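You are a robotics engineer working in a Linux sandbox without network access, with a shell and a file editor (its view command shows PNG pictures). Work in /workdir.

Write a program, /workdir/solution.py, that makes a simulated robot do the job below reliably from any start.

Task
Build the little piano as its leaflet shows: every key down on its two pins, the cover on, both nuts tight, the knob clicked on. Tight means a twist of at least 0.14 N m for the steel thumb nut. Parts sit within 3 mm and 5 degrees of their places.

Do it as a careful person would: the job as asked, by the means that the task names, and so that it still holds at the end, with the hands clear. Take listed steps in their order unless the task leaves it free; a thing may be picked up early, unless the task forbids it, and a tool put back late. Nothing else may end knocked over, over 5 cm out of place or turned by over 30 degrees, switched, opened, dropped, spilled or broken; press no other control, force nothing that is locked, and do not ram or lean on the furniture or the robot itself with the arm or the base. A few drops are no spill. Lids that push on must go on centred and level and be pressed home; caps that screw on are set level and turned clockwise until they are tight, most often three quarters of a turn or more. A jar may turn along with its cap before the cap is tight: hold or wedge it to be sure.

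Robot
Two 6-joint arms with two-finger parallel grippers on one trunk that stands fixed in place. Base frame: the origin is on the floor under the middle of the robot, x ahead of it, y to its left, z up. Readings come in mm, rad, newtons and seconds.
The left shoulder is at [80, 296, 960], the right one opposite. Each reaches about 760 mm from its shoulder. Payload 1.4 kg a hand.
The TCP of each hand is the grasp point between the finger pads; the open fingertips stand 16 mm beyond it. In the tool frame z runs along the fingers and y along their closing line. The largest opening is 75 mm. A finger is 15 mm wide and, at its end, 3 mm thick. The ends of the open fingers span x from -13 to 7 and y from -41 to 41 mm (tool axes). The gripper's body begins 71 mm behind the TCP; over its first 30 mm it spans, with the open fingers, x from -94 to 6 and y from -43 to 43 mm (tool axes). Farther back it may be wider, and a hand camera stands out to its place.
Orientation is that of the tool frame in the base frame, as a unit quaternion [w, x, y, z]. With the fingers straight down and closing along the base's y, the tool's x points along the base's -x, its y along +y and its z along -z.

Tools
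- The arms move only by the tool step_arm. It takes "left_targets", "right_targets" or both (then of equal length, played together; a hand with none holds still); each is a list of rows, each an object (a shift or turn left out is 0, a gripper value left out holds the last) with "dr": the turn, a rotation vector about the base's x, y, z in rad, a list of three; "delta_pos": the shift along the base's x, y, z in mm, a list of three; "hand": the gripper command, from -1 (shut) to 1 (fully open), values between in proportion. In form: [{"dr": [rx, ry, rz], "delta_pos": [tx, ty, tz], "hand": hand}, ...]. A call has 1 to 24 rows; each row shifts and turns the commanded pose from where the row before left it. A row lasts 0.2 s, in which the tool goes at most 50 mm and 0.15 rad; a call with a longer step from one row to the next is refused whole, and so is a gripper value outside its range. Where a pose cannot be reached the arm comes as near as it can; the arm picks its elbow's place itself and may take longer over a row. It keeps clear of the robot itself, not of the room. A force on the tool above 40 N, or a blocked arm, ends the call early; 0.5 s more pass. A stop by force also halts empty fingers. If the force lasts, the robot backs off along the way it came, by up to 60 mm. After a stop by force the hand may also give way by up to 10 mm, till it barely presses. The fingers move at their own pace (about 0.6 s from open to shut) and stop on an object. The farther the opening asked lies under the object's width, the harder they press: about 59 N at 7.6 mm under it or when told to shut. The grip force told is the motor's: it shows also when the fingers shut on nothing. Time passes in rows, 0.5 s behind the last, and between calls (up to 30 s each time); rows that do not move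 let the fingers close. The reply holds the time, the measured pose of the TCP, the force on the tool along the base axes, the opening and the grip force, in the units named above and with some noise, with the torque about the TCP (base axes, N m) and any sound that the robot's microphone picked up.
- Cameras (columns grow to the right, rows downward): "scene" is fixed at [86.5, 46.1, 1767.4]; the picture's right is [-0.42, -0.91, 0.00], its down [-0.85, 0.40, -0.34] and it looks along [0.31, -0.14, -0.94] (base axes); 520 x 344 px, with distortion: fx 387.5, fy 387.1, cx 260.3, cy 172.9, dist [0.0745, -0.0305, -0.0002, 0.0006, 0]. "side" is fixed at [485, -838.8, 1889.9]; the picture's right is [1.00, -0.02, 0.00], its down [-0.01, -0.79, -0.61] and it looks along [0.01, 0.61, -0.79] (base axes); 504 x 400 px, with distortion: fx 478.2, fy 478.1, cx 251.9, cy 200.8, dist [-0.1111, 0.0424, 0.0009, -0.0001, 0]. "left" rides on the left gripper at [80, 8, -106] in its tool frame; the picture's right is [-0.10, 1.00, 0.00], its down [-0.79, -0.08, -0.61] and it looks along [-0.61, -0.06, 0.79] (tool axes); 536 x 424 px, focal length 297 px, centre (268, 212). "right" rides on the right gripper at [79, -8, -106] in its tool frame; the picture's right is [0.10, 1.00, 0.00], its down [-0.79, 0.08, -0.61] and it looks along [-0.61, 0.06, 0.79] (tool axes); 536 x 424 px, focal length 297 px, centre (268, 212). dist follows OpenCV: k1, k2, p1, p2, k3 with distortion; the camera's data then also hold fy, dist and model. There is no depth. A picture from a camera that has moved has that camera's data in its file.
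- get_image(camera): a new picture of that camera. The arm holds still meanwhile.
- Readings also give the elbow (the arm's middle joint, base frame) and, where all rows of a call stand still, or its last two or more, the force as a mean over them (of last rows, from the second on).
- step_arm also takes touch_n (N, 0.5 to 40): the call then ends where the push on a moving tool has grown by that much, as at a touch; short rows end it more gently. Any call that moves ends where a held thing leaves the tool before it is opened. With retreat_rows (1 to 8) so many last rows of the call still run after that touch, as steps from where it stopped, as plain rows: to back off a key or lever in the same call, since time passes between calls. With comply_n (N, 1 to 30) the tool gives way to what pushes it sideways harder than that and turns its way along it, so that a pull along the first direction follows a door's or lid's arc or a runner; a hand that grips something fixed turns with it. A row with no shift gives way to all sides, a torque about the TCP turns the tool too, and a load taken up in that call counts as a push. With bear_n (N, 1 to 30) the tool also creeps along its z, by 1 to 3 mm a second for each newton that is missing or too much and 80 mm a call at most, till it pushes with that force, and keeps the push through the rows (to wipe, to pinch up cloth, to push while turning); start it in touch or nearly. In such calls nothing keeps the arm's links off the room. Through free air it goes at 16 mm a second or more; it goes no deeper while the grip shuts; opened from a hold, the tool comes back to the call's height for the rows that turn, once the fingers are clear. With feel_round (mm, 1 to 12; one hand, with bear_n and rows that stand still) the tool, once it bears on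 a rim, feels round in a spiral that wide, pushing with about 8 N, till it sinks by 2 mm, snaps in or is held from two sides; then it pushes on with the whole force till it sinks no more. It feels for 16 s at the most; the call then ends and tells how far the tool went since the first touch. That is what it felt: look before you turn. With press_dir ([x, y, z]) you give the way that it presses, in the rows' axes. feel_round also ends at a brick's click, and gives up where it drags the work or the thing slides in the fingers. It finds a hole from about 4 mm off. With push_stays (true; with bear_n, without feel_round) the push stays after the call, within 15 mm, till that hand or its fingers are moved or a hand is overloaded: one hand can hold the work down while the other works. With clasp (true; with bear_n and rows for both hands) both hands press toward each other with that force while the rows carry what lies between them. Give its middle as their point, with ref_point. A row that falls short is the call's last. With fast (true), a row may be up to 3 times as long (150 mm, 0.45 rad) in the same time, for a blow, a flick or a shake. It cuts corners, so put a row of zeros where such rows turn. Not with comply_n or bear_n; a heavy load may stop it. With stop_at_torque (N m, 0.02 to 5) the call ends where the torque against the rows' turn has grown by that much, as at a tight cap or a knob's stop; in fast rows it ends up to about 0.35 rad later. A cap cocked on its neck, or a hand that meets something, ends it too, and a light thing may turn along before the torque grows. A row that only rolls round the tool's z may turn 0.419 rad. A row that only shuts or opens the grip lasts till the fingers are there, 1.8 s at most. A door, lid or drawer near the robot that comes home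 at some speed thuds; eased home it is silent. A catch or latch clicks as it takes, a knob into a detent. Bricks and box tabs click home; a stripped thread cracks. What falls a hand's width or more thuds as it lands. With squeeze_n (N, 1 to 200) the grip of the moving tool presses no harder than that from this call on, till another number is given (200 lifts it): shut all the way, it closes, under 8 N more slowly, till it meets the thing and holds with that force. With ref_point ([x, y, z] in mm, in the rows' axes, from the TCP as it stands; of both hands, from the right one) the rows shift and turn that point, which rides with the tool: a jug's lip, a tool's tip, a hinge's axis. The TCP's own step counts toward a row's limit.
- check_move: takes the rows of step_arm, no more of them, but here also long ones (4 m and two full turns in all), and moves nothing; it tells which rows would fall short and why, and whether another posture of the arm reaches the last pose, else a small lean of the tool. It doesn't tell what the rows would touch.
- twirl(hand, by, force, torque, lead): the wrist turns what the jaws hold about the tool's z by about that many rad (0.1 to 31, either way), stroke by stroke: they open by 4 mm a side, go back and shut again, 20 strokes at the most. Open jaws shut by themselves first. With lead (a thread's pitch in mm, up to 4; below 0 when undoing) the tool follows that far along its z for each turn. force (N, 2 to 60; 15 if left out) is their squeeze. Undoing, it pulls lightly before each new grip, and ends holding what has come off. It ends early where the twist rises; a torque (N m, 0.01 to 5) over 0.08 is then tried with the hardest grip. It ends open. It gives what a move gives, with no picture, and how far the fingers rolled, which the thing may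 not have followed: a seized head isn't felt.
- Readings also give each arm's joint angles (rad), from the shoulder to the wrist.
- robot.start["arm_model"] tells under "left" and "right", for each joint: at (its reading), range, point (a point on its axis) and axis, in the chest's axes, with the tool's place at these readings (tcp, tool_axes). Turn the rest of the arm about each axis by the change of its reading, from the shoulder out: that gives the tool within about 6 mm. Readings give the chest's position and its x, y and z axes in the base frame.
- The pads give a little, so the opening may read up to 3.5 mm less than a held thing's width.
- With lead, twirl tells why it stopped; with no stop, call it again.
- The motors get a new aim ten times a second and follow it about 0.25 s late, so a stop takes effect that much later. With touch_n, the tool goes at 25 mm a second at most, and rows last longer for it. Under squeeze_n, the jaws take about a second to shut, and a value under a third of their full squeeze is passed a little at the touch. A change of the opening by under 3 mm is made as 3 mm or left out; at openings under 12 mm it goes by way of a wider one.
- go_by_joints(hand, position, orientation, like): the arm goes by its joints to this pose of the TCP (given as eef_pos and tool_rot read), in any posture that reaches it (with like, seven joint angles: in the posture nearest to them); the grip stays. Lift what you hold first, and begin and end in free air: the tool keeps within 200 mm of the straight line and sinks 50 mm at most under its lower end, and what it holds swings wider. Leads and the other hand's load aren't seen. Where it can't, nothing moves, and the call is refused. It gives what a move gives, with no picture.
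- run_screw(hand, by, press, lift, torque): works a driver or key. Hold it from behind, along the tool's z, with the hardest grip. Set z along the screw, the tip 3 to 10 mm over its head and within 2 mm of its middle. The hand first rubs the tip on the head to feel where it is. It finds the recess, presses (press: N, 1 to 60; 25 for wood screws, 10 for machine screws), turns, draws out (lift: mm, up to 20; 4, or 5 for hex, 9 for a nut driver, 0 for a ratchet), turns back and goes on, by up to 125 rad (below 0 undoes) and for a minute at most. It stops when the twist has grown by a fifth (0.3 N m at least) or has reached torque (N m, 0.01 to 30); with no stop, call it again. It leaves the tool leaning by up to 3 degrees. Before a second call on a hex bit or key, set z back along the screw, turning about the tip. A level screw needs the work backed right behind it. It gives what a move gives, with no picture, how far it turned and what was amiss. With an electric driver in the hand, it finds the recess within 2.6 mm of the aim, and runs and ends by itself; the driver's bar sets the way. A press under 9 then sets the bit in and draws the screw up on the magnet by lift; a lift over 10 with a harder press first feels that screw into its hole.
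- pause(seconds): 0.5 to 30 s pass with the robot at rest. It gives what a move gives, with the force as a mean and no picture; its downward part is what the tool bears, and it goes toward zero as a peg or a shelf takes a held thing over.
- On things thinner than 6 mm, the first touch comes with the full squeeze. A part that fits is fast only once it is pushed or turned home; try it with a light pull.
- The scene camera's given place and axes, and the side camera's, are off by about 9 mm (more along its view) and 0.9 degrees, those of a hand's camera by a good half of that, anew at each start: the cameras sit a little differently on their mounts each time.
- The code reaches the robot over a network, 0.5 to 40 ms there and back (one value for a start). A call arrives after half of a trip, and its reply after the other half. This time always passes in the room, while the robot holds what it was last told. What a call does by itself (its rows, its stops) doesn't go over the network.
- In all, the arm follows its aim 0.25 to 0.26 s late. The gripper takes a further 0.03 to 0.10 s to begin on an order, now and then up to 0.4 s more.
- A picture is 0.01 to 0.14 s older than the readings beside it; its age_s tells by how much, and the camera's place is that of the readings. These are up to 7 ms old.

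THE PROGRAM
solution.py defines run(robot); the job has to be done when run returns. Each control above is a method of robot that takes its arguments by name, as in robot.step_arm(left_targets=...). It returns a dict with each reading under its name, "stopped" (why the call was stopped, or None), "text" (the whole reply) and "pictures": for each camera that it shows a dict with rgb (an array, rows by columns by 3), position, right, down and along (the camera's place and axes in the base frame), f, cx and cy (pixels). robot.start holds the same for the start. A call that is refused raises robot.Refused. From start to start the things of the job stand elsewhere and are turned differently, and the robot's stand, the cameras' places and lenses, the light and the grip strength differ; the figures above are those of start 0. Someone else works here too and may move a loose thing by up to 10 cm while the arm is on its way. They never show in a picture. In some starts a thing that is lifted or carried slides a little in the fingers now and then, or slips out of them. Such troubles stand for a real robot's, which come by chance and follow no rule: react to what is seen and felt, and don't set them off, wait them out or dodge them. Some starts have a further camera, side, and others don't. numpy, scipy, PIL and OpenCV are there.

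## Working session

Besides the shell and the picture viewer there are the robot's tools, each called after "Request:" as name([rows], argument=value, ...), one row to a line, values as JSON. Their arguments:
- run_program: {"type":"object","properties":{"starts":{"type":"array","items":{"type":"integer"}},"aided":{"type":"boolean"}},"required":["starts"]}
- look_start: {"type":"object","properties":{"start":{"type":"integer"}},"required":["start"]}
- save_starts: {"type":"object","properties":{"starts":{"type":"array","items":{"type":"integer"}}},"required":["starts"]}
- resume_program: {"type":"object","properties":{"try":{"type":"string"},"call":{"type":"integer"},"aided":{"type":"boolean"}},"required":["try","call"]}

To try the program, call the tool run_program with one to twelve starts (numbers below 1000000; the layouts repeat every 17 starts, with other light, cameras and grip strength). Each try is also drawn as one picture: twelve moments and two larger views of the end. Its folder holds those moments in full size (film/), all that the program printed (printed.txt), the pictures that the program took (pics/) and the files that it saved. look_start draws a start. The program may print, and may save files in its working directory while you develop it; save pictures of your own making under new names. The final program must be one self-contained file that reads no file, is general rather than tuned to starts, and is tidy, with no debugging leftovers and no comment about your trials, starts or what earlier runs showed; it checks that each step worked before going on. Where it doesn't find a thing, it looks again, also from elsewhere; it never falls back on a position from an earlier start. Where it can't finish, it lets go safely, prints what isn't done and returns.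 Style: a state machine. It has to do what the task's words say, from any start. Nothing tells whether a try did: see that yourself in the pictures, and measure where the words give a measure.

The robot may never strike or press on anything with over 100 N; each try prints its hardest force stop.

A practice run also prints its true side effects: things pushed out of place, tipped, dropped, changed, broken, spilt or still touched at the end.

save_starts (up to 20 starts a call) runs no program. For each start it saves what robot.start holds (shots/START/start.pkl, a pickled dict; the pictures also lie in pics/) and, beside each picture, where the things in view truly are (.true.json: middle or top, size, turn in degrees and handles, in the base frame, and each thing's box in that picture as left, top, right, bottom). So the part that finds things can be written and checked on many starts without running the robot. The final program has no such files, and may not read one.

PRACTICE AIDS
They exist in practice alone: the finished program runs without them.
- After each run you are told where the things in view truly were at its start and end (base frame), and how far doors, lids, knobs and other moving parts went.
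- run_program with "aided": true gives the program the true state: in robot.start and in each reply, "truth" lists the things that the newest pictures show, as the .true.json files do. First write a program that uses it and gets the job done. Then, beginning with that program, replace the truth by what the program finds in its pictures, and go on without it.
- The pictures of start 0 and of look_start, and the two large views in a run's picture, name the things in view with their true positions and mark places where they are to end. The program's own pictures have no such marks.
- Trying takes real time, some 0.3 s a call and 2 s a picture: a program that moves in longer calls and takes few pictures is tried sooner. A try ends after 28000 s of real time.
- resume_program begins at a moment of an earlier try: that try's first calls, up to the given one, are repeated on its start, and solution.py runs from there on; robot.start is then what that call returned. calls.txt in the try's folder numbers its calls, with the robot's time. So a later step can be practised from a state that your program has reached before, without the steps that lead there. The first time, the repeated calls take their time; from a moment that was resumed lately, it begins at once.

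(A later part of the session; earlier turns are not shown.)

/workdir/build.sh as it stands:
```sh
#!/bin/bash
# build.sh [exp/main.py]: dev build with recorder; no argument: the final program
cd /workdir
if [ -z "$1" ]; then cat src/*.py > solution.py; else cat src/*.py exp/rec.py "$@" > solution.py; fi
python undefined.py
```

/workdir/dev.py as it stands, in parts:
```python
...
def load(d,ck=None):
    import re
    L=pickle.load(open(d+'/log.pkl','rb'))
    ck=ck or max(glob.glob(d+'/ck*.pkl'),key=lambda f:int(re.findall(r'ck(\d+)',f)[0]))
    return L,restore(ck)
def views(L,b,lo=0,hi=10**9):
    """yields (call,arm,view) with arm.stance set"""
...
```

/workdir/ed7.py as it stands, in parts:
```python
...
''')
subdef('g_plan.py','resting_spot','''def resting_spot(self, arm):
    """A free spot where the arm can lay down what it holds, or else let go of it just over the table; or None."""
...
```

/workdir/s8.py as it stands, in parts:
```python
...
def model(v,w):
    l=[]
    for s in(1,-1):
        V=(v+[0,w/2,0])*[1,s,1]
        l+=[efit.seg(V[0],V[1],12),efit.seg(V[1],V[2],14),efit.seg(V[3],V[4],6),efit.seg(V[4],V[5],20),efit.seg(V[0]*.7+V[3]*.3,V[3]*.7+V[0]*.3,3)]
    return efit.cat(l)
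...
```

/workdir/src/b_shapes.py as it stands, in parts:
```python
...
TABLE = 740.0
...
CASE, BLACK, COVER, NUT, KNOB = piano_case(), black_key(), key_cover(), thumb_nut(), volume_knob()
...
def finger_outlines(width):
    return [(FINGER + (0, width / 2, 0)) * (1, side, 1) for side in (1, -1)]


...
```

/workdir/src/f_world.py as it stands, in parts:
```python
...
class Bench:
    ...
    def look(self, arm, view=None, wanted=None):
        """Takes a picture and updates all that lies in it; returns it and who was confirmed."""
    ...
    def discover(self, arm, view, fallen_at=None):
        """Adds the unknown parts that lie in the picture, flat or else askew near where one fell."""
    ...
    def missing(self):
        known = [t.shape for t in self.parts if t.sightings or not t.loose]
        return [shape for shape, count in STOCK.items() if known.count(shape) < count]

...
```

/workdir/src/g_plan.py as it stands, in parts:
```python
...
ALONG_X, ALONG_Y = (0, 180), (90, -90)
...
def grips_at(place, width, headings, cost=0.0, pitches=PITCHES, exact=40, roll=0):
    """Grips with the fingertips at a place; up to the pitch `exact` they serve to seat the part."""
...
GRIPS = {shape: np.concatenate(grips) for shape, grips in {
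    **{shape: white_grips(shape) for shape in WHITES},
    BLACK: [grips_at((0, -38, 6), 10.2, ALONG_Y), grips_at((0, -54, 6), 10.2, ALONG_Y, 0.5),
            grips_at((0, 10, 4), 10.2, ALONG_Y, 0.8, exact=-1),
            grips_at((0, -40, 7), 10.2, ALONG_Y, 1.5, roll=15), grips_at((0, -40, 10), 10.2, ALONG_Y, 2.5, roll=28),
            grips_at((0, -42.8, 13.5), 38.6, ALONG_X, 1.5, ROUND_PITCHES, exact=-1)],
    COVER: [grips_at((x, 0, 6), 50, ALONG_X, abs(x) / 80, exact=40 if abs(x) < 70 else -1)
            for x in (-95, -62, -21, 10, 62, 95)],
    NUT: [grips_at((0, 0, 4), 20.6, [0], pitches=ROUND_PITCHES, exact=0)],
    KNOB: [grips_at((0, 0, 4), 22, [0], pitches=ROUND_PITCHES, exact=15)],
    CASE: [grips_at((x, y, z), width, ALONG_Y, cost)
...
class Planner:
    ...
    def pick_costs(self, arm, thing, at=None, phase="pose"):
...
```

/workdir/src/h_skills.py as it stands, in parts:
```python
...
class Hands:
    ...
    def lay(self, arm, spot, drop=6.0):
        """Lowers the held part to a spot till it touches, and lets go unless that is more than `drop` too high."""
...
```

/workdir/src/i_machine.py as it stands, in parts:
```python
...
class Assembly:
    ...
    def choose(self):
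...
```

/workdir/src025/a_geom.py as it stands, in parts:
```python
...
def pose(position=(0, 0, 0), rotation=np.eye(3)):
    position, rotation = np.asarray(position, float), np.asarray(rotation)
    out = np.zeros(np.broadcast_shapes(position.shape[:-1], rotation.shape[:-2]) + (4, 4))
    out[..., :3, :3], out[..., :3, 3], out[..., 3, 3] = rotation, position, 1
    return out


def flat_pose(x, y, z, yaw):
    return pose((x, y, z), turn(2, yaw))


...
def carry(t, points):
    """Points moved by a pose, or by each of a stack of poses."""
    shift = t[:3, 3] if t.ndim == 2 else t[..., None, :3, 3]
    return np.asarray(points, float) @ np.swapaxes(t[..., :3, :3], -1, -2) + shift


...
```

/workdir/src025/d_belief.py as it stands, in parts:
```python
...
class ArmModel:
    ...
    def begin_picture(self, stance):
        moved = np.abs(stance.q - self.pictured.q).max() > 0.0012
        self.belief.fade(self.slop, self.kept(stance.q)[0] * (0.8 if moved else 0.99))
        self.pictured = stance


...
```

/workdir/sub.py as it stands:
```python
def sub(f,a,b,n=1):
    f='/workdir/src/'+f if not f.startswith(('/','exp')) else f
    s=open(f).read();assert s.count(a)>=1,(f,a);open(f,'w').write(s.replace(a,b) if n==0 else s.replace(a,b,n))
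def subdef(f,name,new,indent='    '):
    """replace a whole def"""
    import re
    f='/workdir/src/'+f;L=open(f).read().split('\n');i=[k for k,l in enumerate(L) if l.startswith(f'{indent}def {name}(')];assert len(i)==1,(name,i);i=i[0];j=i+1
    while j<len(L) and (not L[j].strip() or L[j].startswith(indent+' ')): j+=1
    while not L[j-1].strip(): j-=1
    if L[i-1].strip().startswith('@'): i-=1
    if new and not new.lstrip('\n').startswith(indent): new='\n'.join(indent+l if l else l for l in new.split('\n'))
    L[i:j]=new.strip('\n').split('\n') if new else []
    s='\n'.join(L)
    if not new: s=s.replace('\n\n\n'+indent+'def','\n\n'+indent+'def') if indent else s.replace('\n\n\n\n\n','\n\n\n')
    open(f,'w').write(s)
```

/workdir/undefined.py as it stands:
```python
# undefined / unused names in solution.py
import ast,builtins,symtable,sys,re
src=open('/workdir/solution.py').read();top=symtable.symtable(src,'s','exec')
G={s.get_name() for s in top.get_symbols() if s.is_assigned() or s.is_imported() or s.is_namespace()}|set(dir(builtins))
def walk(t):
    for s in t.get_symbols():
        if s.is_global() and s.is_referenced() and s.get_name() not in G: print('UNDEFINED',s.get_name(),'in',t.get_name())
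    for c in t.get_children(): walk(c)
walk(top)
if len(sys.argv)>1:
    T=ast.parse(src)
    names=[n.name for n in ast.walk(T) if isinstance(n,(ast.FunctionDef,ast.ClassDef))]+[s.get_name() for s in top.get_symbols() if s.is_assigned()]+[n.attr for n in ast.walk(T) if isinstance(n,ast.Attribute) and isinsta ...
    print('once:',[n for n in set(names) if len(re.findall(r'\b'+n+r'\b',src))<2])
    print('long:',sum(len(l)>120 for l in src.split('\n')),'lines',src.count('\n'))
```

```bash
cd /workdir && cat > ed9.py <<'EOF'
from sub import *
sub('g_plan.py','''            for x in (-95, -62, -21, 10, 62, 95)],
''','''            for x in (-95, -62, -21, 10, 62, 95)]
    + [grips_at((x, 0, z), 50, ALONG_X, z / 3, roll=roll) for x in (-21, 10) for z, roll in ((7, 12), (8.3, 14))],
''')
EOF
python ed9.py && ./build.sh exp/go.py && cat > z8.py <<'EOF'
from dev import *
d='026_start1045';L,m=load('runs/'+d,glob.glob(f'runs/{d}/ck210_*')[0]);b=m.bench;lost=np.r_[600,-300,TABLE]
for i,a,v in views(L,b,110,122):
    a.model.begin_picture(a.stance);b.look(a,v)
    if b.missing(): b.discover(a,v,lost)
t=[t for t in b.parts if t.shape is COVER][0];P=m.planner;G=GRIPS[COVER]
for a in b.arms:
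    c,T=P.pick_costs(a,t);print(a.side,[(k,c[k].round(1),G['pose'][k][:3,3].round().tolist()) for k in np.nonzero(np.isfinite(c))[0]])
t0=time.time();s=Assembly.choose(m);print(s,time.time()-t0,m.plan[1].pose.round(2))
tool=t.pose@m.plan[1].pose;print([carry(tool,x[2:5])[:,2].min()-TABLE for x in finger_outlines(64)])
t.lay(flat_pose(450,-250,TABLE,0.3),1,.01);b.parts=[t]
for a in b.arms:
    c,T=P.pick_costs(a,t);print('flat',a.side,np.nonzero(np.isfinite(c))[0].max(initial=0),len(c))
EOF
python z8.py
```

```text
left []
right [(np.int64(116), np.float64(4.0), [-16.0, -3.0, 22.0]), (np.int64(118), np.float64(5.0), [-15.0, -3.0, 22.0]), (np.int64(164), np.float64(3.7), [15.0, -3.0, 22.0]), (np.int64(166), np.float64(4.9), [16.0, -3.0, 22.0])]
State.FERRY 0.2087385654449463 [[ 0.82 -0.   -0.57 15.16]
 [ 0.14 -0.97  0.2  -2.72]
 [-0.56 -0.24 -0.79 22.23]
 [ 0.    0.    0.    1.  ]]
[np.float64(1.6411214231061422), np.float64(3.274507737587328)]
flat left 0 168
flat right 65 168
```

```bash
cd /workdir && (timeout 560 python t5.py 5 0 1 2 3 4 5 6 7 8 > v/t5a.txt 2>&1 &) ; timeout 560 python t5.py 5 9 10 11 12 13 14 15 16 > v/t5b.txt 2>&1; sleep 5; cat v/t5a.txt v/t5b.txt | cut -c1-200
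```

```text
0 LLLRfLcfRRRLLLfLcM(179,-45)RLfLfLL 5
1 RRRfRRRRRLLfRfRfRM(120,15)RLRL 5
2 RRRfRRfRfRfRRRfRfRfRM(82,0)RRRL 6
3 LLLRRRRcccM(206,-45)RLLLLLfLfL<nut57 7,-8 o0.6>fLL 14
4 LLLRRfLfRRLLLLfRM(134,-45)RfL<nut57 5,-9 o0.4><nut57 7,-8 o0.4>fRL 6
5 LLRfLLRRLLLLfLfLM(161,-30)<cov57 -50,-25 o1.0>fLfLfLL 6
6 RRRRRfRRfRRRfRfRfRM(184,-30)<cov51 97,25 o0.6>RfLfRL 6
7 LLLfLRfLRfRLLLfLfLM(165,-30)<cov57 76,0 o9.0>fLfLfLL 6
8 fRfRRfRfRfRLLfRfRfRLLM(82,-15)fRfR<nut51 3,10 o0.5>fLfR 7
9 fLLLfLfLc<whi51 0,4 o9.0>fL<whi51 10,-40 o0.8>fLLLfLfLfLfLfM(184,30)RfLRL 10
10 RRRRRRc<whi51 10,-40 o1.2>RRRfRfRfRfRfM(184,-45)RfLfRL 6
11 LLLRLRRRLLLLLM(161,-15)c<cov57 -50,25 o1.8>fLLfLL 6
12 fcM(189,-30)fRLLfRRfLRLLLLfLfL<cov57 0,25 o1.1>RRfLL 16
13 LLLfLfLfLfLLLLLfLfLM(134,30)fLL<nut57 10,-4 o0.6>fLL 7
14 LLLRRRRRLLfRfRfRM(146,-45)<cov57 0,0 o9.0>c<cov51 -50,25 o1.2>fLfLRL 10
15 RLRfLLfRRRLRLfLfRM(146,-45)fRLRfL 6
16 RRRfRRfRfRRRRfRfRfRM(85,0)RRRR 5
```

```bash
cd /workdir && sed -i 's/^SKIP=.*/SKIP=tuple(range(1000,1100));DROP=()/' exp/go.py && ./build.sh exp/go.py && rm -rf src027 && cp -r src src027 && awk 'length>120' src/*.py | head
```

```text
(no output)
```

Request:
run_program(starts=[104,105,106,107,108,109,110,111,112,113,114,115])

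```text
start 104: the program ran to its end; ended at 2309 s after 1510 calls; force stops 0; side effects: none; picture: runs/027_start104/film.png
truly, at the start (base frame, mm): red piano case middle [463.0, -182.0, 766.0], turned -83.0 degrees; white piano key middle [241.0, -312.0, 746.0], turned -90.0 degrees; white piano key middle [281.0, -156.0, 746.0], turned -87.0 degrees; white piano key middle [266.0, -545.0, 746.0], turned 7.0 degrees; white piano key middle [284.0, -48.0, 746.0], turned -103.0 degrees; white piano key middle [231.0, -264.0, 746.0], turned -80.0 degrees; white piano key middle [351.0, -406.0, 746.0], turned 168.0 degrees; white piano key middle [264.0, -105.0, 746.0], turned -83.0 degrees; white piano key middle [259.0, -203.0, 746.0], turned -87.0 degrees; black piano key middle [171.0, -150.0, 750.0], turned 3.0 degrees; black piano key middle [616.0, -10.0, 750.0], turned 121.0 degrees; black piano key middle [403.0, 15.0, 750.0], turned -168.0 degrees; black piano key middle [375.0, 122.0, 750.0], turned -66.0 degrees; black piano key middle [292.0, 4.0, 750.0], turned -93.0 degrees; grey key cover middle [501.0, -443.0, 747.0], turned -81.0 degrees; steel thumb nut middle [197.0, -513.0, 747.0], turned 158.0 degrees
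truly, at the end (base frame, mm): red piano case middle [405.0, -200.0, 766.0], turned -83.0 degrees; white piano key middle [404.0, -197.0, 760.0], turned -81.0 degrees; white piano key middle [406.0, -218.0, 760.0], turned -80.0 degrees; white piano key middle [412.0, -260.0, 760.0], turned -81.0 degrees; white piano key middle [396.0, -135.0, 760.0], turned -82.0 degrees; white piano key middle [409.0, -239.0, 760.0], turned -81.0 degrees; white piano key middle [398.0, -155.0, 760.0], turned -82.0 degrees; white piano key middle [401.0, -176.0, 760.0], turned -82.0 degrees; white piano key middle [414.0, -280.0, 760.0], turned -82.0 degrees; black piano key middle [429.0, -247.0, 764.0], turned -81.0 degrees; black piano key middle [423.0, -205.0, 764.0], turned -81.0 degrees; black piano key middle [426.0, -226.0, 764.0], turned -81.0 degrees; black piano key middle [415.0, -142.0, 764.0], turned -82.0 degrees; black piano key middle [418.0, -163.0, 764.0], turned -82.0 degrees; grey key cover middle [447.0, -202.0, 774.0], turned -83.0 degrees; steel thumb nut middle [435.0, -106.0, 788.0], turned -130.0 degrees
[1510 3435s] END count 17 troubles 0

start 105: the program ran to its end; ended at 2163 s after 1361 calls; force stops 0; side effects: none; picture: runs/027_start105/film.png
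truly, at the start (base frame, mm): red piano case middle [564.0, 114.0, 766.0], turned -44.0 degrees; white piano key middle [473.0, -27.0, 746.0], turned -43.0 degrees; white piano key middle [412.0, 59.0, 746.0], turned -47.0 degrees; white piano key middle [631.0, -148.0, 746.0], turned -119.0 degrees; white piano key middle [329.0, 128.0, 746.0], turned -65.0 degrees; white piano key middle [434.0, 6.0, 746.0], turned -51.0 degrees; white piano key middle [507.0, -97.0, 746.0], turned -47.0 degrees; white piano key middle [376.0, 85.0, 746.0], turned -42.0 degrees; white piano key middle [349.0, -40.0, 746.0], turned 42.0 degrees; black piano key middle [346.0, 388.0, 750.0], turned -34.0 degrees; black piano key middle [385.0, 244.0, 750.0], turned 153.0 degrees; black piano key middle [482.0, 291.0, 750.0], turned -165.0 degrees; black piano key middle [480.0, 396.0, 750.0], turned -47.0 degrees; black piano key middle [427.0, 197.0, 750.0], turned -74.0 degrees; grey key cover middle [726.0, -30.0, 747.0], turned 52.0 degrees; steel thumb nut middle [601.0, -206.0, 747.0], turned 161.0 degrees
truly, at the end (base frame, mm): red piano case middle [385.0, 70.0, 766.0], turned -89.0 degrees; white piano key middle [384.0, 72.0, 760.0], turned -88.0 degrees; white piano key middle [384.0, 114.0, 760.0], turned -88.0 degrees; white piano key middle [385.0, 9.0, 760.0], turned -88.0 degrees; white piano key middle [383.0, 136.0, 760.0], turned -89.0 degrees; white piano key middle [385.0, 30.0, 760.0], turned -88.0 degrees; white piano key middle [384.0, 52.0, 760.0], turned -88.0 degrees; white piano key middle [384.0, 93.0, 760.0], turned -88.0 degrees; white piano key middle [385.0, -11.0, 760.0], turned -89.0 degrees; black piano key middle [402.0, 125.0, 764.0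], turned -88.0 degrees; black piano key middle [403.0, 20.0, 764.0], turned -88.0 degrees; black piano key middle [402.0, 41.0, 764.0], turned -87.0 degrees; black piano key middle [402.0, 104.0, 764.0], turned -87.0 degrees; black piano key middle [402.0, 63.0, 764.0], turned -88.0 degrees; grey key cover middle [427.0, 63.0, 774.0], turned -89.0 degrees; steel thumb nut middle [426.0, 159.0, 788.0], turned -67.0 degrees
[1361 3317s] END count 17 troubles 0

start 106: the program ran to its end; ended at 2509 s after 1668 calls; force stops 0; side effects: none; picture: runs/027_start106/film.png
truly, at the start (base frame, mm): red piano case middle [519.0, 86.0, 766.0], turned -49.0 degrees; white piano key middle [476.0, -126.0, 746.0], turned -40.0 degrees; white piano key middle [374.0, 8.0, 746.0], turned -45.0 degrees; white piano key middle [661.0, -2.0, 746.0], turned -37.0 degrees; white piano key middle [249.0, 80.0, 746.0], turned -37.0 degrees; white piano key middle [446.0, -59.0, 746.0], turned -51.0 degrees; white piano key middle [557.0, -170.0, 746.0], turned 134.0 degrees; white piano key middle [310.0, 48.0, 746.0], turned -61.0 degrees; white piano key middle [391.0, -38.0, 746.0], turned -47.0 degrees; black piano key middle [393.0, 180.0, 750.0], turned -39.0 degrees; black piano key middle [360.0, 229.0, 750.0], turned -28.0 degrees; black piano key middle [507.0, 294.0, 750.0], turned -61.0 degrees; black piano key middle [350.0, 343.0, 750.0], turned 90.0 degrees; black piano key middle [245.0, 223.0, 750.0], turned -101.0 degrees; grey key cover middle [716.0, -219.0, 747.0], turned 176.0 degrees; steel thumb nut middle [724.0, -38.0, 747.0], turned 152.0 degrees
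truly, at the end (base frame, mm): red piano case middle [404.0, 27.0, 766.0], turned -93.0 degrees; white piano key middle [403.0, 29.0, 760.0], turned -91.0 degrees; white piano key middle [405.0, 72.0, 760.0], turned -93.0 degrees; white piano key middle [400.0, -33.0, 760.0], turned -92.0 degrees; white piano key middle [407.0, 93.0, 760.0], turned -93.0 degrees; white piano key middle [402.0, 8.0, 760.0], turned -91.0 degrees; white piano key middle [401.0, -12.0, 760.0], turned -91.0 degrees; white piano key middle [404.0, 50.0, 760.0], turned -91.0 degrees; white piano key middle [399.0, -54.0, 760.0], turned -92.0 degrees; black piano key middle [421.0, 18.0, 764.0], turned -91.0 degrees; black piano key middle [424.0, 61.0, 764.0], turned -93.0 degrees; black piano key middle [424.0, 82.0, 764.0], turned -94.0 degrees; black piano key middle [420.0, -3.0, 764.0], turned -91.0 degrees; black piano key middle [419.0, -23.0, 764.0], turned -91.0 degrees; grey key cover middle [446.0, 19.0, 774.0], turned -93.0 degrees; steel thumb nut middle [440.0, -78.0, 788.0], turned 45.0 degrees
[1668 4021s] END count 17 troubles 0

start 107: the program ran to its end; ended at 2401 s after 1578 calls; force stops 0; side effects: none; picture: runs/027_start107/film.png
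truly, at the start (base frame, mm): red piano case middle [534.0, 134.0, 766.0], turned -55.0 degrees; white piano key middle [422.0, -64.0, 746.0], turned -47.0 degrees; white piano key middle [304.0, 94.0, 746.0], turned 136.0 degrees; white piano key middle [508.0, -136.0, 746.0], turned -60.0 degrees; white piano key middle [256.0, 115.0, 746.0], turned -44.0 degrees; white piano key middle [419.0, -6.0, 746.0], turned -41.0 degrees; white piano key middle [630.0, -152.0, 746.0], turned -75.0 degrees; white piano key middle [270.0, -28.0, 746.0], turned 43.0 degrees; white piano key middle [359.0, 32.0, 746.0], turned -59.0 degrees; black piano key middle [376.0, 356.0, 750.0], turned 28.0 degrees; black piano key middle [354.0, 307.0, 750.0], turned 49.0 degrees; black piano key middle [204.0, 210.0, 750.0], turned 120.0 degrees; black piano key middle [396.0, 258.0, 750.0], turned -47.0 degrees; black piano key middle [275.0, 210.0, 750.0], turned -30.0 degrees; grey key cover middle [725.0, 33.0, 747.0], turned 54.0 degrees; steel thumb nut middle [455.0, -98.0, 747.0], turned 32.0 degrees
truly, at the end (base frame, mm): red piano case middle [397.0, 211.0, 766.0], turned -98.0 degrees; white piano key middle [406.0, 276.0, 760.0], turned -98.0 degrees; white piano key middle [403.0, 254.0, 760.0], turned -96.0 degrees; white piano key middle [400.0, 234.0, 760.0], turned -96.0 degrees; white piano key middle [397.0, 213.0, 760.0], turned -97.0 degrees; white piano key middle [394.0, 192.0, 760.0], turned -96.0 degrees; white piano key middle [390.0, 172.0, 760.0], turned -97.0 degrees; white piano key middle [387.0, 151.0, 760.0], turned -97.0 degrees; white piano key middle [384.0, 131.0, 760.0], turned -98.0 degrees; black piano key middle [413.0, 201.0,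 764.0], turned -97.0 degrees; black piano key middle [410.0, 180.0, 764.0], turned -96.0 degrees; black piano key middle [407.0, 159.0, 764.0], turned -96.0 degrees; black piano key middle [423.0, 263.0, 764.0], turned -96.0 degrees; black piano key middle [419.0, 242.0, 764.0], turned -96.0 degrees; grey key cover middle [438.0, 197.0, 774.0], turned -99.0 degrees; steel thumb nut middle [423.0, 103.0, 788.0], turned 19.0 degrees
[1578 3676s] END count 17 troubles 0

start 108: the program ran to its end; ended at 2442 s after 1622 calls; force stops 0; side effects: none; picture: runs/027_start108/film.png
truly, at the start (base frame, mm): red piano case middle [559.0, -14.0, 766.0], turned -47.0 degrees; white piano key middle [656.0, -147.0, 746.0], turned -65.0 degrees; white piano key middle [449.0, -121.0, 746.0], turned -47.0 degrees; white piano key middle [574.0, -272.0, 746.0], turned -46.0 degrees; white piano key middle [329.0, -37.0, 746.0], turned -41.0 degrees; white piano key middle [468.0, -168.0, 746.0], turned -46.0 degrees; white piano key middle [523.0, -252.0, 746.0], turned 134.0 degrees; white piano key middle [371.0, -53.0, 746.0], turned -42.0 degrees; white piano key middle [519.0, -185.0, 746.0], turned 131.0 degrees; black piano key middle [441.0, 87.0, 750.0], turned -42.0 degrees; black piano key middle [453.0, 172.0, 750.0], turned 158.0 degrees; black piano key middle [324.0, 184.0, 750.0], turned 50.0 degrees; black piano key middle [430.0, 229.0, 750.0], turned -42.0 degrees; black piano key middle [305.0, 22.0, 750.0], turned -80.0 degrees; grey key cover middle [770.0, -165.0, 747.0], turned -132.0 degrees; steel thumb nut middle [616.0, -325.0, 747.0], turned 86.0 degrees
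truly, at the end (base frame, mm): red piano case middle [386.0, -18.0, 766.0], turned -75.0 degrees; white piano key middle [385.0, -16.0, 760.0], turned -73.0 degrees; white piano key middle [374.0, 25.0, 760.0], turned -74.0 degrees; white piano key middle [401.0, -77.0, 760.0], turned -74.0 degrees; white piano key middle [369.0, 46.0, 760.0], turned -76.0 degrees; white piano key middle [391.0, -37.0, 760.0], turned -73.0 degrees; white piano key middle [396.0, -57.0, 760.0], turned -73.0 degrees; white piano key middle [380.0, 4.0, 760.0], turned -74.0 degrees; white piano key middle [407.0, -97.0, 760.0], turned -75.0 degrees; black piano key middle [390.0, 40.0, 764.0], turned -74.0 degrees; black piano key middle [416.0, -62.0, 764.0], turned -73.0 degrees; black piano key middle [406.0, -21.0, 764.0], turned -74.0 degrees; black piano key middle [395.0, 19.0, 764.0], turned -73.0 degrees; black piano key middle [411.0, -42.0, 764.0], turned -73.0 degrees; grey key cover middle [429.0, -14.0, 774.0], turned -75.0 degrees; steel thumb nut middle [453.0, -107.0, 788.0], turned 137.0 degrees
[1622 3897s] END count 17 troubles 0

start 109: the program ran to its end; ended at 2578 s after 1662 calls; force stops 0; side effects: none; picture: runs/027_start109/film.png
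truly, at the start (base frame, mm): red piano case middle [530.0, 151.0, 766.0], turned -45.0 degrees; white piano key middle [674.0, -197.0, 746.0], turned -135.0 degrees; white piano key middle [430.0, 331.0, 746.0], turned 125.0 degrees; white piano key middle [548.0, -110.0, 746.0], turned -54.0 degrees; white piano key middle [330.0, 187.0, 746.0], turned -48.0 degrees; white piano key middle [497.0, -31.0, 746.0], turned 16.0 degrees; white piano key middle [673.0, 87.0, 746.0], turned -48.0 degrees; white piano key middle [340.0, 128.0, 746.0], turned -46.0 degrees; white piano key middle [405.0, 65.0, 746.0], turned 112.0 degrees; black piano key middle [473.0, 297.0, 750.0], turned -57.0 degrees; black piano key middle [394.0, 460.0, 750.0], turned 138.0 degrees; black piano key middle [418.0, 392.0, 750.0], turned -37.0 degrees; black piano key middle [264.0, 275.0, 750.0], turned 156.0 degrees; black piano key middle [264.0, 177.0, 750.0], turned -46.0 degrees; grey key cover middle [746.0, -83.0, 747.0], turned 105.0 degrees; steel thumb nut middle [583.0, -10.0, 747.0], turned 117.0 degrees
truly, at the end (base frame, mm): red piano case middle [373.0, 188.0, 766.0], turned -74.0 degrees; white piano key middle [372.0, 190.0, 760.0], turned -73.0 degrees; white piano key middle [360.0, 232.0, 760.0], turned -75.0 degrees; white piano key middle [389.0, 130.0, 760.0], turned -73.0 degrees; white piano key middle [355.0, 252.0, 760.0], turned -75.0 degrees; white piano key middle [378.0, 170.0, 760.0], turned -72.0 degrees; white piano key middle [384.0, 150.0, 760.0], turned -73.0 degrees; white piano key middle [366.0, 211.0, 760.0], turned -74.0 degrees; white piano key middle [395.0, 110.0, 760.0], turned -74.0 degrees; black piano key middle [381.0,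 226.0, 764.0], turned -74.0 degrees; black piano key middle [404.0, 145.0, 764.0], turned -72.0 degrees; black piano key middle [375.0, 247.0, 764.0], turned -75.0 degrees; black piano key middle [393.0, 186.0, 764.0], turned -72.0 degrees; black piano key middle [398.0, 165.0, 764.0], turned -72.0 degrees; grey key cover middle [416.0, 193.0, 774.0], turned -74.0 degrees; steel thumb nut middle [390.0, 285.0, 788.0], turned 78.0 degrees
[1662 3737s] END count 17 troubles 0

start 110: the program ran to its end; ended at 2933 s after 1789 calls; force stops 0; side effects: none; picture: runs/027_start110/film.png
truly, at the start (base frame, mm): red piano case middle [524.0, -9.0, 766.0], turned 135.0 degrees; white piano key middle [361.0, -181.0, 746.0], turned -135.0 degrees; white piano key middle [308.0, -29.0, 746.0], turned -38.0 degrees; white piano key middle [505.0, -230.0, 746.0], turned 156.0 degrees; white piano key middle [237.0, 35.0, 746.0], turned -46.0 degrees; white piano key middle [597.0, -258.0, 746.0], turned -38.0 degrees; white piano key middle [457.0, -156.0, 746.0], turned -41.0 degrees; white piano key middle [275.0, 7.0, 746.0], turned -49.0 degrees; white piano key middle [383.0, -94.0, 746.0], turned 5.0 degrees; black piano key middle [347.0, 119.0, 750.0], turned -48.0 degrees; black piano key middle [533.0, 152.0, 750.0], turned 82.0 degrees; black piano key middle [299.0, 239.0, 750.0], turned -32.0 degrees; black piano key middle [375.0, 325.0, 750.0], turned -104.0 degrees; black piano key middle [202.0, 193.0, 750.0], turned 24.0 degrees; grey key cover middle [681.0, -270.0, 747.0], turned -135.0 degrees; steel thumb nut middle [673.0, -188.0, 747.0], turned 0.0 degrees
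truly, at the end (base frame, mm): red piano case middle [448.0, -28.0, 766.0], turned 120.0 degrees; white piano key middle [484.0, -85.0, 760.0], turned 120.0 degrees; white piano key middle [441.0, -12.0, 760.0], turned 121.0 degrees; white piano key middle [462.0, -49.0, 760.0], turned 120.0 degrees; white piano key middle [452.0, -31.0, 760.0], turned 120.0 degrees; white piano key middle [430.0, 6.0, 760.0], turned 121.0 degrees; white piano key middle [473.0, -67.0, 760.0], turned 119.0 degrees; white piano key middle [420.0, 24.0, 760.0], turned 121.0 degrees; white piano key middle [409.0, 42.0, 760.0], turned 121.0 degrees; black piano key middle [462.0, -86.0, 764.0], turned 119.0 degrees; black piano key middle [431.0, -31.0, 764.0], turned 119.0 degrees; black piano key middle [452.0, -67.0, 764.0], turned 119.0 degrees; black piano key middle [409.0, 5.0, 764.0], turned 120.0 degrees; black piano key middle [420.0, -13.0, 764.0], turned 121.0 degrees; grey key cover middle [409.0, -42.0, 774.0], turned 120.0 degrees; steel thumb nut middle [457.0, -126.0, 788.0], turned 121.0 degrees
Stopped because the knob is not where it was. Not done: knob
[1789 4002s] END count 16 troubles 11

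start 111: the program ran to its end; ended at 2496 s after 1649 calls; force stops 0; side effects: none; picture: runs/027_start111/film.png
truly, at the start (base frame, mm): red piano case middle [602.0, 109.0, 766.0], turned -138.0 degrees; white piano key middle [437.0, -43.0, 746.0], turned -39.0 degrees; white piano key middle [421.0, 243.0, 746.0], turned 29.0 degrees; white piano key middle [698.0, -148.0, 746.0], turned -31.0 degrees; white piano key middle [277.0, 142.0, 746.0], turned -57.0 degrees; white piano key middle [494.0, 177.0, 746.0], turned -41.0 degrees; white piano key middle [694.0, 40.0, 746.0], turned 140.0 degrees; white piano key middle [371.0, 86.0, 746.0], turned -45.0 degrees; white piano key middle [402.0, 8.0, 746.0], turned -35.0 degrees; black piano key middle [392.0, 350.0, 750.0], turned 132.0 degrees; black piano key middle [412.0, 475.0, 750.0], turned -129.0 degrees; black piano key middle [315.0, 419.0, 750.0], turned 148.0 degrees; black piano key middle [308.0, 278.0, 750.0], turned -132.0 degrees; black piano key middle [219.0, 234.0, 750.0], turned -67.0 degrees; grey key cover middle [721.0, -24.0, 747.0], turned 49.0 degrees; steel thumb nut middle [439.0, -117.0, 747.0], turned 95.0 degrees
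truly, at the end (base frame, mm): red piano case middle [417.0, 78.0, 766.0], turned -103.0 degrees; white piano key middle [417.0, 83.0, 760.0], turned -105.0 degrees; white piano key middle [413.0, 63.0, 760.0], turned -104.0 degrees; white piano key middle [404.0, 22.0, 760.0], turned -104.0 degrees; white piano key middle [431.0, 144.0, 760.0], turned -103.0 degrees; white piano key middle [426.0, 124.0, 760.0], turned -104.0 degrees; white piano key middle [408.0, 42.0, 760.0], turned -105.0 degrees; white piano key middle [422.0, 103.0, 760.0], turned -104.0 degrees; white piano key middle [399.0, 0.0, 760.0], turned -103.0 degrees; black piano key middle [429.0, 48.0, 764.0], turned -105.0 degrees; black piano key middle [447.0, 130.0, 764.0], turned -104.0 degrees; black piano key middle [424.0, 27.0, 764.0], turned -105.0 degrees; black piano key middle [442.0, 109.0, 764.0], turned -105.0 degrees; black piano key middle [433.0, 68.0, 764.0], turned -104.0 degrees; grey key cover middle [457.0, 62.0, 774.0], turned -103.0 degrees; steel thumb nut middle [435.0, -31.0, 788.0], turned 166.0 degrees
[1649 3703s] END count 17 troubles 0

start 112: the program ran to its end; ended at 2321 s after 1555 calls; force stops 0; side effects: none; picture: runs/027_start112/film.png
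truly, at the start (base frame, mm): red piano case middle [592.0, -64.0, 766.0], turned -37.0 degrees; white piano key middle [504.0, -222.0, 746.0], turned -41.0 degrees; white piano key middle [402.0, -99.0, 746.0], turned -44.0 degrees; white piano key middle [766.0, -248.0, 746.0], turned -47.0 degrees; white piano key middle [332.0, -20.0, 746.0], turned -46.0 degrees; white piano key middle [466.0, -161.0, 746.0], turned -47.0 degrees; white piano key middle [564.0, -270.0, 746.0], turned -35.0 degrees; white piano key middle [373.0, -50.0, 746.0], turned -53.0 degrees; white piano key middle [402.0, -154.0, 746.0], turned -46.0 degrees; black piano key middle [661.0, 58.0, 750.0], turned -134.0 degrees; black piano key middle [323.0, 119.0, 750.0], turned -56.0 degrees; black piano key middle [480.0, 178.0, 750.0], turned 135.0 degrees; black piano key middle [449.0, 251.0, 750.0], turned -18.0 degrees; black piano key middle [476.0, 54.0, 750.0], turned 151.0 degrees; grey key cover middle [712.0, -217.0, 747.0], turned 45.0 degrees; steel thumb nut middle [677.0, -329.0, 747.0], turned 123.0 degrees
truly, at the end (base frame, mm): red piano case middle [415.0, -24.0, 766.0], turned -82.0 degrees; white piano key middle [405.0, 40.0, 760.0], turned -80.0 degrees; white piano key middle [420.0, -64.0, 760.0], turned -80.0 degrees; white piano key middle [423.0, -84.0, 760.0], turned -81.0 degrees; white piano key middle [414.0, -22.0, 760.0], turned -80.0 degrees; white piano key middle [408.0, 19.0, 760.0], turned -80.0 degrees; white piano key middle [417.0, -43.0, 760.0], turned -80.0 degrees; white piano key middle [411.0, -2.0, 760.0], turned -80.0 degrees; white piano key middle [426.0, -105.0, 760.0], turned -81.0 degrees; black piano key middle [440.0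, -71.0, 764.0], turned -79.0 degrees; black piano key middle [425.0, 33.0, 764.0], turned -80.0 degrees; black piano key middle [428.0, 12.0, 764.0], turned -79.0 degrees; black piano key middle [437.0, -50.0, 764.0], turned -79.0 degrees; black piano key middle [434.0, -29.0, 764.0], turned -79.0 degrees; grey key cover middle [458.0, -26.0, 774.0], turned -82.0 degrees; steel thumb nut middle [443.0, 70.0, 788.0], turned -56.0 degrees
[1555 3647s] END count 17 troubles 0

start 113: the program ran to its end; ended at 2180 s after 1400 calls; force stops 0; side effects: none; picture: runs/027_start113/film.png
truly, at the start (base frame, mm): red piano case middle [485.0, 98.0, 766.0], turned -45.0 degrees; white piano key middle [421.0, -105.0, 746.0], turned -63.0 degrees; white piano key middle [313.0, 29.0, 746.0], turned -45.0 degrees; white piano key middle [494.0, -136.0, 746.0], turned -48.0 degrees; white piano key middle [243.0, 95.0, 746.0], turned 141.0 degrees; white piano key middle [402.0, -28.0, 746.0], turned -39.0 degrees; white piano key middle [595.0, -163.0, 746.0], turned -129.0 degrees; white piano key middle [300.0, 73.0, 746.0], turned -48.0 degrees; white piano key middle [340.0, -14.0, 746.0], turned -53.0 degrees; black piano key middle [347.0, 259.0, 750.0], turned -48.0 degrees; black piano key middle [475.0, 409.0, 750.0], turned -59.0 degrees; black piano key middle [403.0, 353.0, 750.0], turned 23.0 degrees; black piano key middle [514.0, 265.0, 750.0], turned 25.0 degrees; black piano key middle [188.0, 205.0, 750.0], turned -120.0 degrees; grey key cover middle [733.0, -59.0, 747.0], turned -63.0 degrees; steel thumb nut middle [639.0, -134.0, 747.0], turned -38.0 degrees
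truly, at the end (base frame, mm): red piano case middle [330.0, 158.0, 766.0], turned -30.0 degrees; white piano key middle [327.0, 159.0, 760.0], turned -28.0 degrees; white piano key middle [290.0, 179.0, 760.0], turned -29.0 degrees; white piano key middle [381.0, 128.0, 760.0], turned -29.0 degrees; white piano key middle [272.0, 190.0, 760.0], turned -30.0 degrees; white piano key middle [345.0, 149.0, 760.0], turned -29.0 degrees; white piano key middle [363.0, 138.0, 760.0], turned -28.0 degrees; white piano key middle [309.0, 169.0, 760.0], turned -29.0 degrees; white piano key middle [399.0, 117.0, 760.0], turned -29.0 degrees; black piano key middle [290.0, 201.0, 764.0], turned -29.0 degrees; black piano key middle [308.0, 191.0, 764.0], turned -28.0 degrees; black piano key middle [345.0, 170.0, 764.0], turned -28.0 degrees; black piano key middle [363.0, 159.0, 764.0], turned -29.0 degrees; black piano key middle [381.0, 149.0, 764.0], turned -29.0 degrees; grey key cover middle [357.0, 191.0, 774.0], turned -30.0 degrees; steel thumb nut middle [440.0, 143.0, 788.0], turned 0.0 degrees
[1400 3200s] END count 17 troubles 0

start 114: the program ran to its end; ended at 2752 s after 1733 calls; force stops 0; side effects: none; picture: runs/027_start114/film.png
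truly, at the start (base frame, mm): red piano case middle [548.0, 23.0, 766.0], turned 157.0 degrees; white piano key middle [504.0, -298.0, 746.0], turned -110.0 degrees; white piano key middle [318.0, -40.0, 746.0], turned -42.0 degrees; white piano key middle [591.0, -356.0, 746.0], turned 121.0 degrees; white piano key middle [367.0, 168.0, 746.0], turned 132.0 degrees; white piano key middle [416.0, -103.0, 746.0], turned -47.0 degrees; white piano key middle [533.0, -202.0, 746.0], turned 35.0 degrees; white piano key middle [289.0, 9.0, 746.0], turned -42.0 degrees; white piano key middle [364.0, -81.0, 746.0], turned -48.0 degrees; black piano key middle [406.0, 313.0, 750.0], turned -115.0 degrees; black piano key middle [380.0, 87.0, 750.0], turned -46.0 degrees; black piano key middle [215.0, 156.0, 750.0], turned -94.0 degrees; black piano key middle [330.0, 290.0, 750.0], turned 87.0 degrees; black piano key middle [224.0, 11.0, 750.0], turned -57.0 degrees; grey key cover middle [733.0, -163.0, 747.0], turned -33.0 degrees; steel thumb nut middle [379.0, -194.0, 747.0], turned -1.0 degrees
truly, at the end (base frame, mm): red piano case middle [471.0, -37.0, 766.0], turned 112.0 degrees; white piano key middle [474.0, -41.0, 760.0], turned 110.0 degrees; white piano key middle [467.0, -21.0, 760.0], turned 111.0 degrees; white piano key middle [482.0, -60.0, 760.0], turned 111.0 degrees; white piano key middle [497.0, -98.0, 760.0], turned 111.0 degrees; white piano key middle [459.0, -1.0, 760.0], turned 111.0 degrees; white piano key middle [490.0, -79.0, 760.0], turned 111.0 degrees; white piano key middle [451.0, 19.0, 760.0], turned 111.0 degrees; white piano key middle [443.0, 38.0, 760.0], turned 111.0 degrees; black piano key middle [453.0, -37.0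, 764.0], turned 110.0 degrees; black piano key middle [476.0, -96.0, 764.0], turned 112.0 degrees; black piano key middle [437.0, 2.0, 764.0], turned 111.0 degrees; black piano key middle [469.0, -76.0, 764.0], turned 110.0 degrees; black piano key middle [445.0, -18.0, 764.0], turned 110.0 degrees; grey key cover middle [430.0, -45.0, 774.0], turned 112.0 degrees; steel thumb nut middle [465.0, -135.0, 788.0], turned 24.0 degrees
[1733 4024s] END count 17 troubles 0

start 115: the program ran to its end; ended at 2493 s after 1640 calls; force stops 0; side effects: none; picture: runs/027_start115/film.png
truly, at the start (base frame, mm): red piano case middle [519.0, 120.0, 766.0], turned -135.0 degrees; white piano key middle [696.0, -253.0, 746.0], turned 84.0 degrees; white piano key middle [364.0, -4.0, 746.0], turned -32.0 degrees; white piano key middle [440.0, -195.0, 746.0], turned -133.0 degrees; white piano key middle [286.0, 16.0, 746.0], turned 127.0 degrees; white piano key middle [575.0, -58.0, 746.0], turned -46.0 degrees; white piano key middle [566.0, -282.0, 746.0], turned -96.0 degrees; white piano key middle [279.0, 252.0, 746.0], turned -151.0 degrees; white piano key middle [483.0, -56.0, 746.0], turned 131.0 degrees; black piano key middle [402.0, 297.0, 750.0], turned 145.0 degrees; black piano key middle [425.0, 248.0, 750.0], turned -47.0 degrees; black piano key middle [388.0, 375.0, 750.0], turned 1.0 degrees; black piano key middle [264.0, 99.0, 750.0], turned 69.0 degrees; black piano key middle [399.0, 168.0, 750.0], turned 145.0 degrees; grey key cover middle [724.0, -1.0, 747.0], turned 127.0 degrees; steel thumb nut middle [701.0, -103.0, 747.0], turned -17.0 degrees
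truly, at the end (base frame, mm): red piano case middle [404.0, 158.0, 766.0], turned -121.0 degrees; white piano key middle [406.0, 163.0, 760.0], turned -123.0 degrees; white piano key middle [428.0, 198.0, 760.0], turned -123.0 degrees; white piano key middle [373.0, 109.0, 760.0], turned -123.0 degrees; white piano key middle [439.0, 216.0, 760.0], turned -122.0 degrees; white piano key middle [395.0, 144.0, 760.0], turned -123.0 degrees; white piano key middle [384.0, 127.0, 760.0], turned -123.0 degrees; white piano key middle [417.0, 181.0, 760.0], turned -123.0 degrees; white piano key middle [362.0, 91.0, 760.0], turned -123.0 degrees; black piano key middle [405.0, 126.0, 764.0], turned -123.0 degrees; black piano key middle [449.0, 197.0, 764.0], turned -123.0 degrees; black piano key middle [438.0, 179.0, 764.0], turned -123.0 degrees; black piano key middle [394.0, 108.0, 764.0], turned -123.0 degrees; black piano key middle [416.0, 143.0, 764.0], turned -123.0 degrees; grey key cover middle [437.0, 130.0, 774.0], turned -121.0 degrees; steel thumb nut middle [486.0, 213.0, 788.0], turned -174.0 degrees
[1640 3593s] END count 17 troubles 0
```

```bash
cd /workdir; for s in 104 105 106 107 108 109 110 111 112 113 114 115; do echo "$s: wrench $(grep ' wrench' runs/027_start$s/notes.txt | awk '{printf "%s ",$4}') | $(grep -E ' snap' runs/027_start$s/notes.txt | cut -d']' -f2 | cut -c1-40 | tr '\n' ' ') | $(grep TROUBLE runs/027_start$s/notes.txt | cut -d']' -f2 | sed 's/ TROUBLE//' | sort | uniq -c | tr -s ' ' | tr '\n' ';' | cut -c1-260)"; done; python n2.py 027 2>&1 | cut -c1-150 | head -30
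```

```text
104: wrench 0.25 0.25 0.24 0.15 0.26  |    snap True snap  | 
105: wrench 0.25 0.33 0.1 0.2 0.25  |    snap True snap  |  1 MOUNT 4 the white key D/G/A is not where it was;
106: wrench 0.26 0.25 0.27 0.21  |    snap True snap  |  1 TIGHTEN 14 the nut does not go into its seat;
107: wrench 0.28 0.25 0.24 0.25  |    snap True snap  |  1 MOUNT 4 the white key D/G/A is not where it was; 1 SET_DOWN 2 the white key E/B slipped out of the fingers;
108: wrench 0.25 0.24 0.28 0.18 0.26  |    snap True snap  | 
109: wrench 0.24 0.25 0.24 0.31  |    snap True snap  |  1 MOUNT 11 the fingers did not get down beside the black key;
110: wrench 0.24 0.24 0.26 0.27  |  |  11 FERRY 16 the knob is not where it was; 1 MOUNT 2 the white key E/B is not where it was;
111: wrench 0.25 0.26 0.04 0.18 0.26 0.29  |    snap True snap  | 
112: wrench 0.24 0.24 0.25 0.27  |    snap True snap  | 
113: wrench 0.26 0.19 0.24 0.2  |    snap True snap  |  1 MOUNT 14 the nut slipped out of the fingers; 2 MOUNT 5 the white key D/G/A does not lie as planned;
114: wrench 0.27 0.26 0.28 0.25  |    snap True snap  |  1 FERRY 0 the white key D/G/A is not where it was;
115: wrench 0.26 0.22 0.25 0.25  |    snap True snap  | 
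04 14 r h0 7.2 turns 5.79 21.6 20.0 21.3 20.7 21.6 20.2 20.9 20.7 20.5 S19.4@5.7 18.6 22.2
04 15 r h0 6.7 turns 5.81 22.1 20.3 21.6 21.0 20.0 20.3 20.3 19.9 20.8 S20.1@5.7 22.8 21.6
05 14 l h0 6.9 turns 5.76 21.8 21.0 20.3 20.8 21.0 21.8 20.7 20.5 20.1 S19.8@5.7 21.6
05 15 r h0 8. turns 5.86 20.8 21.4 20.7 20.6 20.9 20.6 20.3 21.3 19.6 19.8 S20.0@5.8 20.7 20.4
06 14 l h0 7.4 turns 5.81 20.2 20.7 21.9 19.9 20.2 20.6 21.3 20.8 19.8 19.4 S19.0@5.8 21.6
06 14 l h0 7.4 turns 5.81 20.2 20.7 21.9 19.9 20.2 20.6 21.3 20.8 19.8 19.4 S19.0@5.8 21.6
06 15 r h0 8. turns 5.82 21.1 20.8 20.7 20.8 20.8 21.4 20.3 21.2 20.8 S19.8@5.7 21.2
07 14 l h0 8.2 turns 5.77 19.1 19.8 21.9 20.7 21.0 21.3 18.8 21.5 19.4 20.2 S20.2@5.7 21.6
07 15 l h0 8.2 turns 5.77 20.8 20.4 20.1 20.8 20.0 20.0 20.7 21.4 20.4 S19.2@5.7 21.5
08 14 l h0 5.7 turns 5.81 21.1 20.4 20.8 21.2 21.2 20.0 20.3 21.5 20.4 S18.7@5.8 20.6
08 15 r h0 6.5 turns 5.83 19.8 19.8 21.5 20.7 21.2 18.7 20.9 19.6 19.6 21.2 S21.3@5.7 20.0 21.4
09 14 l h0 7.6 turns 5.71 21.1 21.1 21.9 20.4 21.5 21.2 21.4 20.2 21.0 S20.4@5.7 21.5
09 15 l h0 5. turns 5.82 20.3 20.8 21.6 20.8 20.3 21.2 20.5 19.9 20.1 20.1 S19.9@5.8 21.7
10 14 r h0 7.8 turns 5.81 20.6 20.0 19.7 20.6 20.7 21.3 20.9 21.1 21.4 19.8 S19.7@5.8 21.7
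10 15 l h0 6.5 turns 5.73 20.2 20.2 20.2 21.0 20.3 20.5 20.9 21.4 20.2 S19.4@5.7 21.5
11 14 l h0 7.3 turns 5.78 21.8 20.0 23.2 20.7 20.9 20.6 20.7 22.1 20.4 S20.2@5.7 22.8
11 15 r h0 6.9 turns 5.79 20.9 20.2 23.7 19.9 21.2 20.0 23.5 21.0 21.6 20.8 S19.5@5.7 22.8 21.5 21.5
12 14 l h0 6.5 turns 5.75 21.4 20.1 20.9 19.7 20.8 20.7 21.3 20.4 20.7 S20.6@5.7 21.1
12 15 r h0 7.4 turns 5.81 19.3 20.1 20.6 21.0 21.7 21.0 22.5 20.4 21.5 S20.4@5.7 22.0 20.2
13 14 l h0 6.8 turns 5.54 20.6 21.7 21.0 19.9 21.0 20.7 20.2 20.3 21.3 S20.3@5.5 21.2
13 15 l h0 6.5 turns 5.81 21.6 20.0 20.6 20.0 20.9 20.4 20.7 20.3 19.2 S17.8@5.7 21.4 21.5
14 14 r h0 8.1 turns 5.85 20.2 20.2 21.9 21.2 20.7 20.1 21.3 20.8 20.2 21.2 S21.6@5.8 21.9
14 15 l h0 7.7 turns 5.79 21.0 20.6 19.9 21.3 21.2 21.4 21.3 20.4 20.2 S19.5@5.7 18.8
15 14 l h0 7.8 turns 5.81 20.2 19.5 20.6 19.9 20.4 20.9 20.1 20.2 21.4 S20.8@5.7 18.5
15 15 l h0 7.5 turns 5.82 19.8 21.6 20.2 20.5 21.3 18.7 20.3 21.5 19.4 S18.3@5.7 22.2
```

```bash
cd /workdir && grep -n "CHOOSE 16" runs/027_start110/notes.txt | head -1; awk '/CHOOSE 16/{f=1} f' runs/027_start110/notes.txt | cut -c1-150 | head -50
```

```text
300:[1663 3783s] == ck 1663 CHOOSE 16
[1663 3783s] == ck 1663 CHOOSE 16
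[1663 3784s] FERRY knob [167. 143.] 0 L at [ 2.  0. 17.] yaw 4 tilt 15 [226. 105.]
[1668 3791s] TROUBLE FERRY 16 the knob is not where it was
[1674 3802s] survey True [] 17
[1675 3803s] == ck 1675 CHOOSE 16
[1675 3804s] FERRY knob [166. 141.] 0 L at [ 2.  0. 17.] yaw 4 tilt 15 [219. 106.]
[1679 3810s] TROUBLE FERRY 16 the knob is not where it was
[1685 3823s] survey True [] 17
[1686 3824s] == ck 1686 CHOOSE 16
[1686 3825s] FERRY knob [168. 142.] 0 L at [ 2.  0. 17.] yaw 4 tilt 15 [221.  41.]
[1692 3837s] TROUBLE FERRY 16 the knob is not where it was
[1696 3844s] survey True [] 17
[1697 3845s] == ck 1697 CHOOSE 16
[1697 3846s] FERRY knob [167. 142.] 0 L at [ 2.  0. 17.] yaw 4 tilt 15 [222.  49.]
[1701 3850s] TROUBLE FERRY 16 the knob is not where it was
[1707 3864s] survey True [] 17
[1708 3865s] == ck 1708 CHOOSE 16
[1708 3866s] FERRY knob [167. 141.] 0 L at [ 2.  0. 17.] yaw 4 tilt 15 [224. 105.]
[1712 3871s] TROUBLE FERRY 16 the knob is not where it was
[1717 3879s] survey True [] 17
[1718 3880s] == ck 1718 CHOOSE 16
[1718 3880s] FERRY knob [167. 142.] 0 L at [ 2.  0. 17.] yaw 4 tilt 15 [229.  59.]
[1723 3887s] TROUBLE FERRY 16 the knob is not where it was
[1731 3903s] survey True [] 17
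[1732 3903s] == ck 1732 CHOOSE 16
[1732 3904s] FERRY knob [168. 142.] 0 L at [ 2.  0. 17.] yaw 4 tilt 15 [219.  61.]
[1738 3914s] TROUBLE FERRY 16 the knob is not where it was
[1742 3920s] survey True [] 17
[1743 3921s] == ck 1743 CHOOSE 16
[1743 3922s] FERRY knob [168. 142.] 0 L at [ 2.  0. 17.] yaw 4 tilt 15 [225. 105.]
[1747 3926s] TROUBLE FERRY 16 the knob is not where it was
[1752 3934s] survey True [] 17
[1753 3935s] == ck 1753 CHOOSE 16
[1753 3936s] FERRY knob [167. 142.] 0 L at [ 2.  0. 17.] yaw 4 tilt 15 [218.  56.]
[1758 3942s] TROUBLE FERRY 16 the knob is not where it was
[1766 3961s] survey True [] 17
[1767 3961s] == ck 1767 CHOOSE 16
[1767 3962s] FERRY knob [168. 143.] 0 L at [ 2.  0. 17.] yaw 4 tilt 15 [224.  92.]
[1773 3972s] TROUBLE FERRY 16 the knob is not where it was
[1783 3993s] survey True [] 17
[1784 3994s] == ck 1784 CHOOSE 16
[1784 3995s] FERRY knob [167. 142.] 0 L at [ 2.  0. 17.] yaw 4 tilt 15 [221.  92.]
[1788 3999s] TROUBLE FERRY 16 the knob is not where it was
[1789 4002s] END count 16 troubles 11
```

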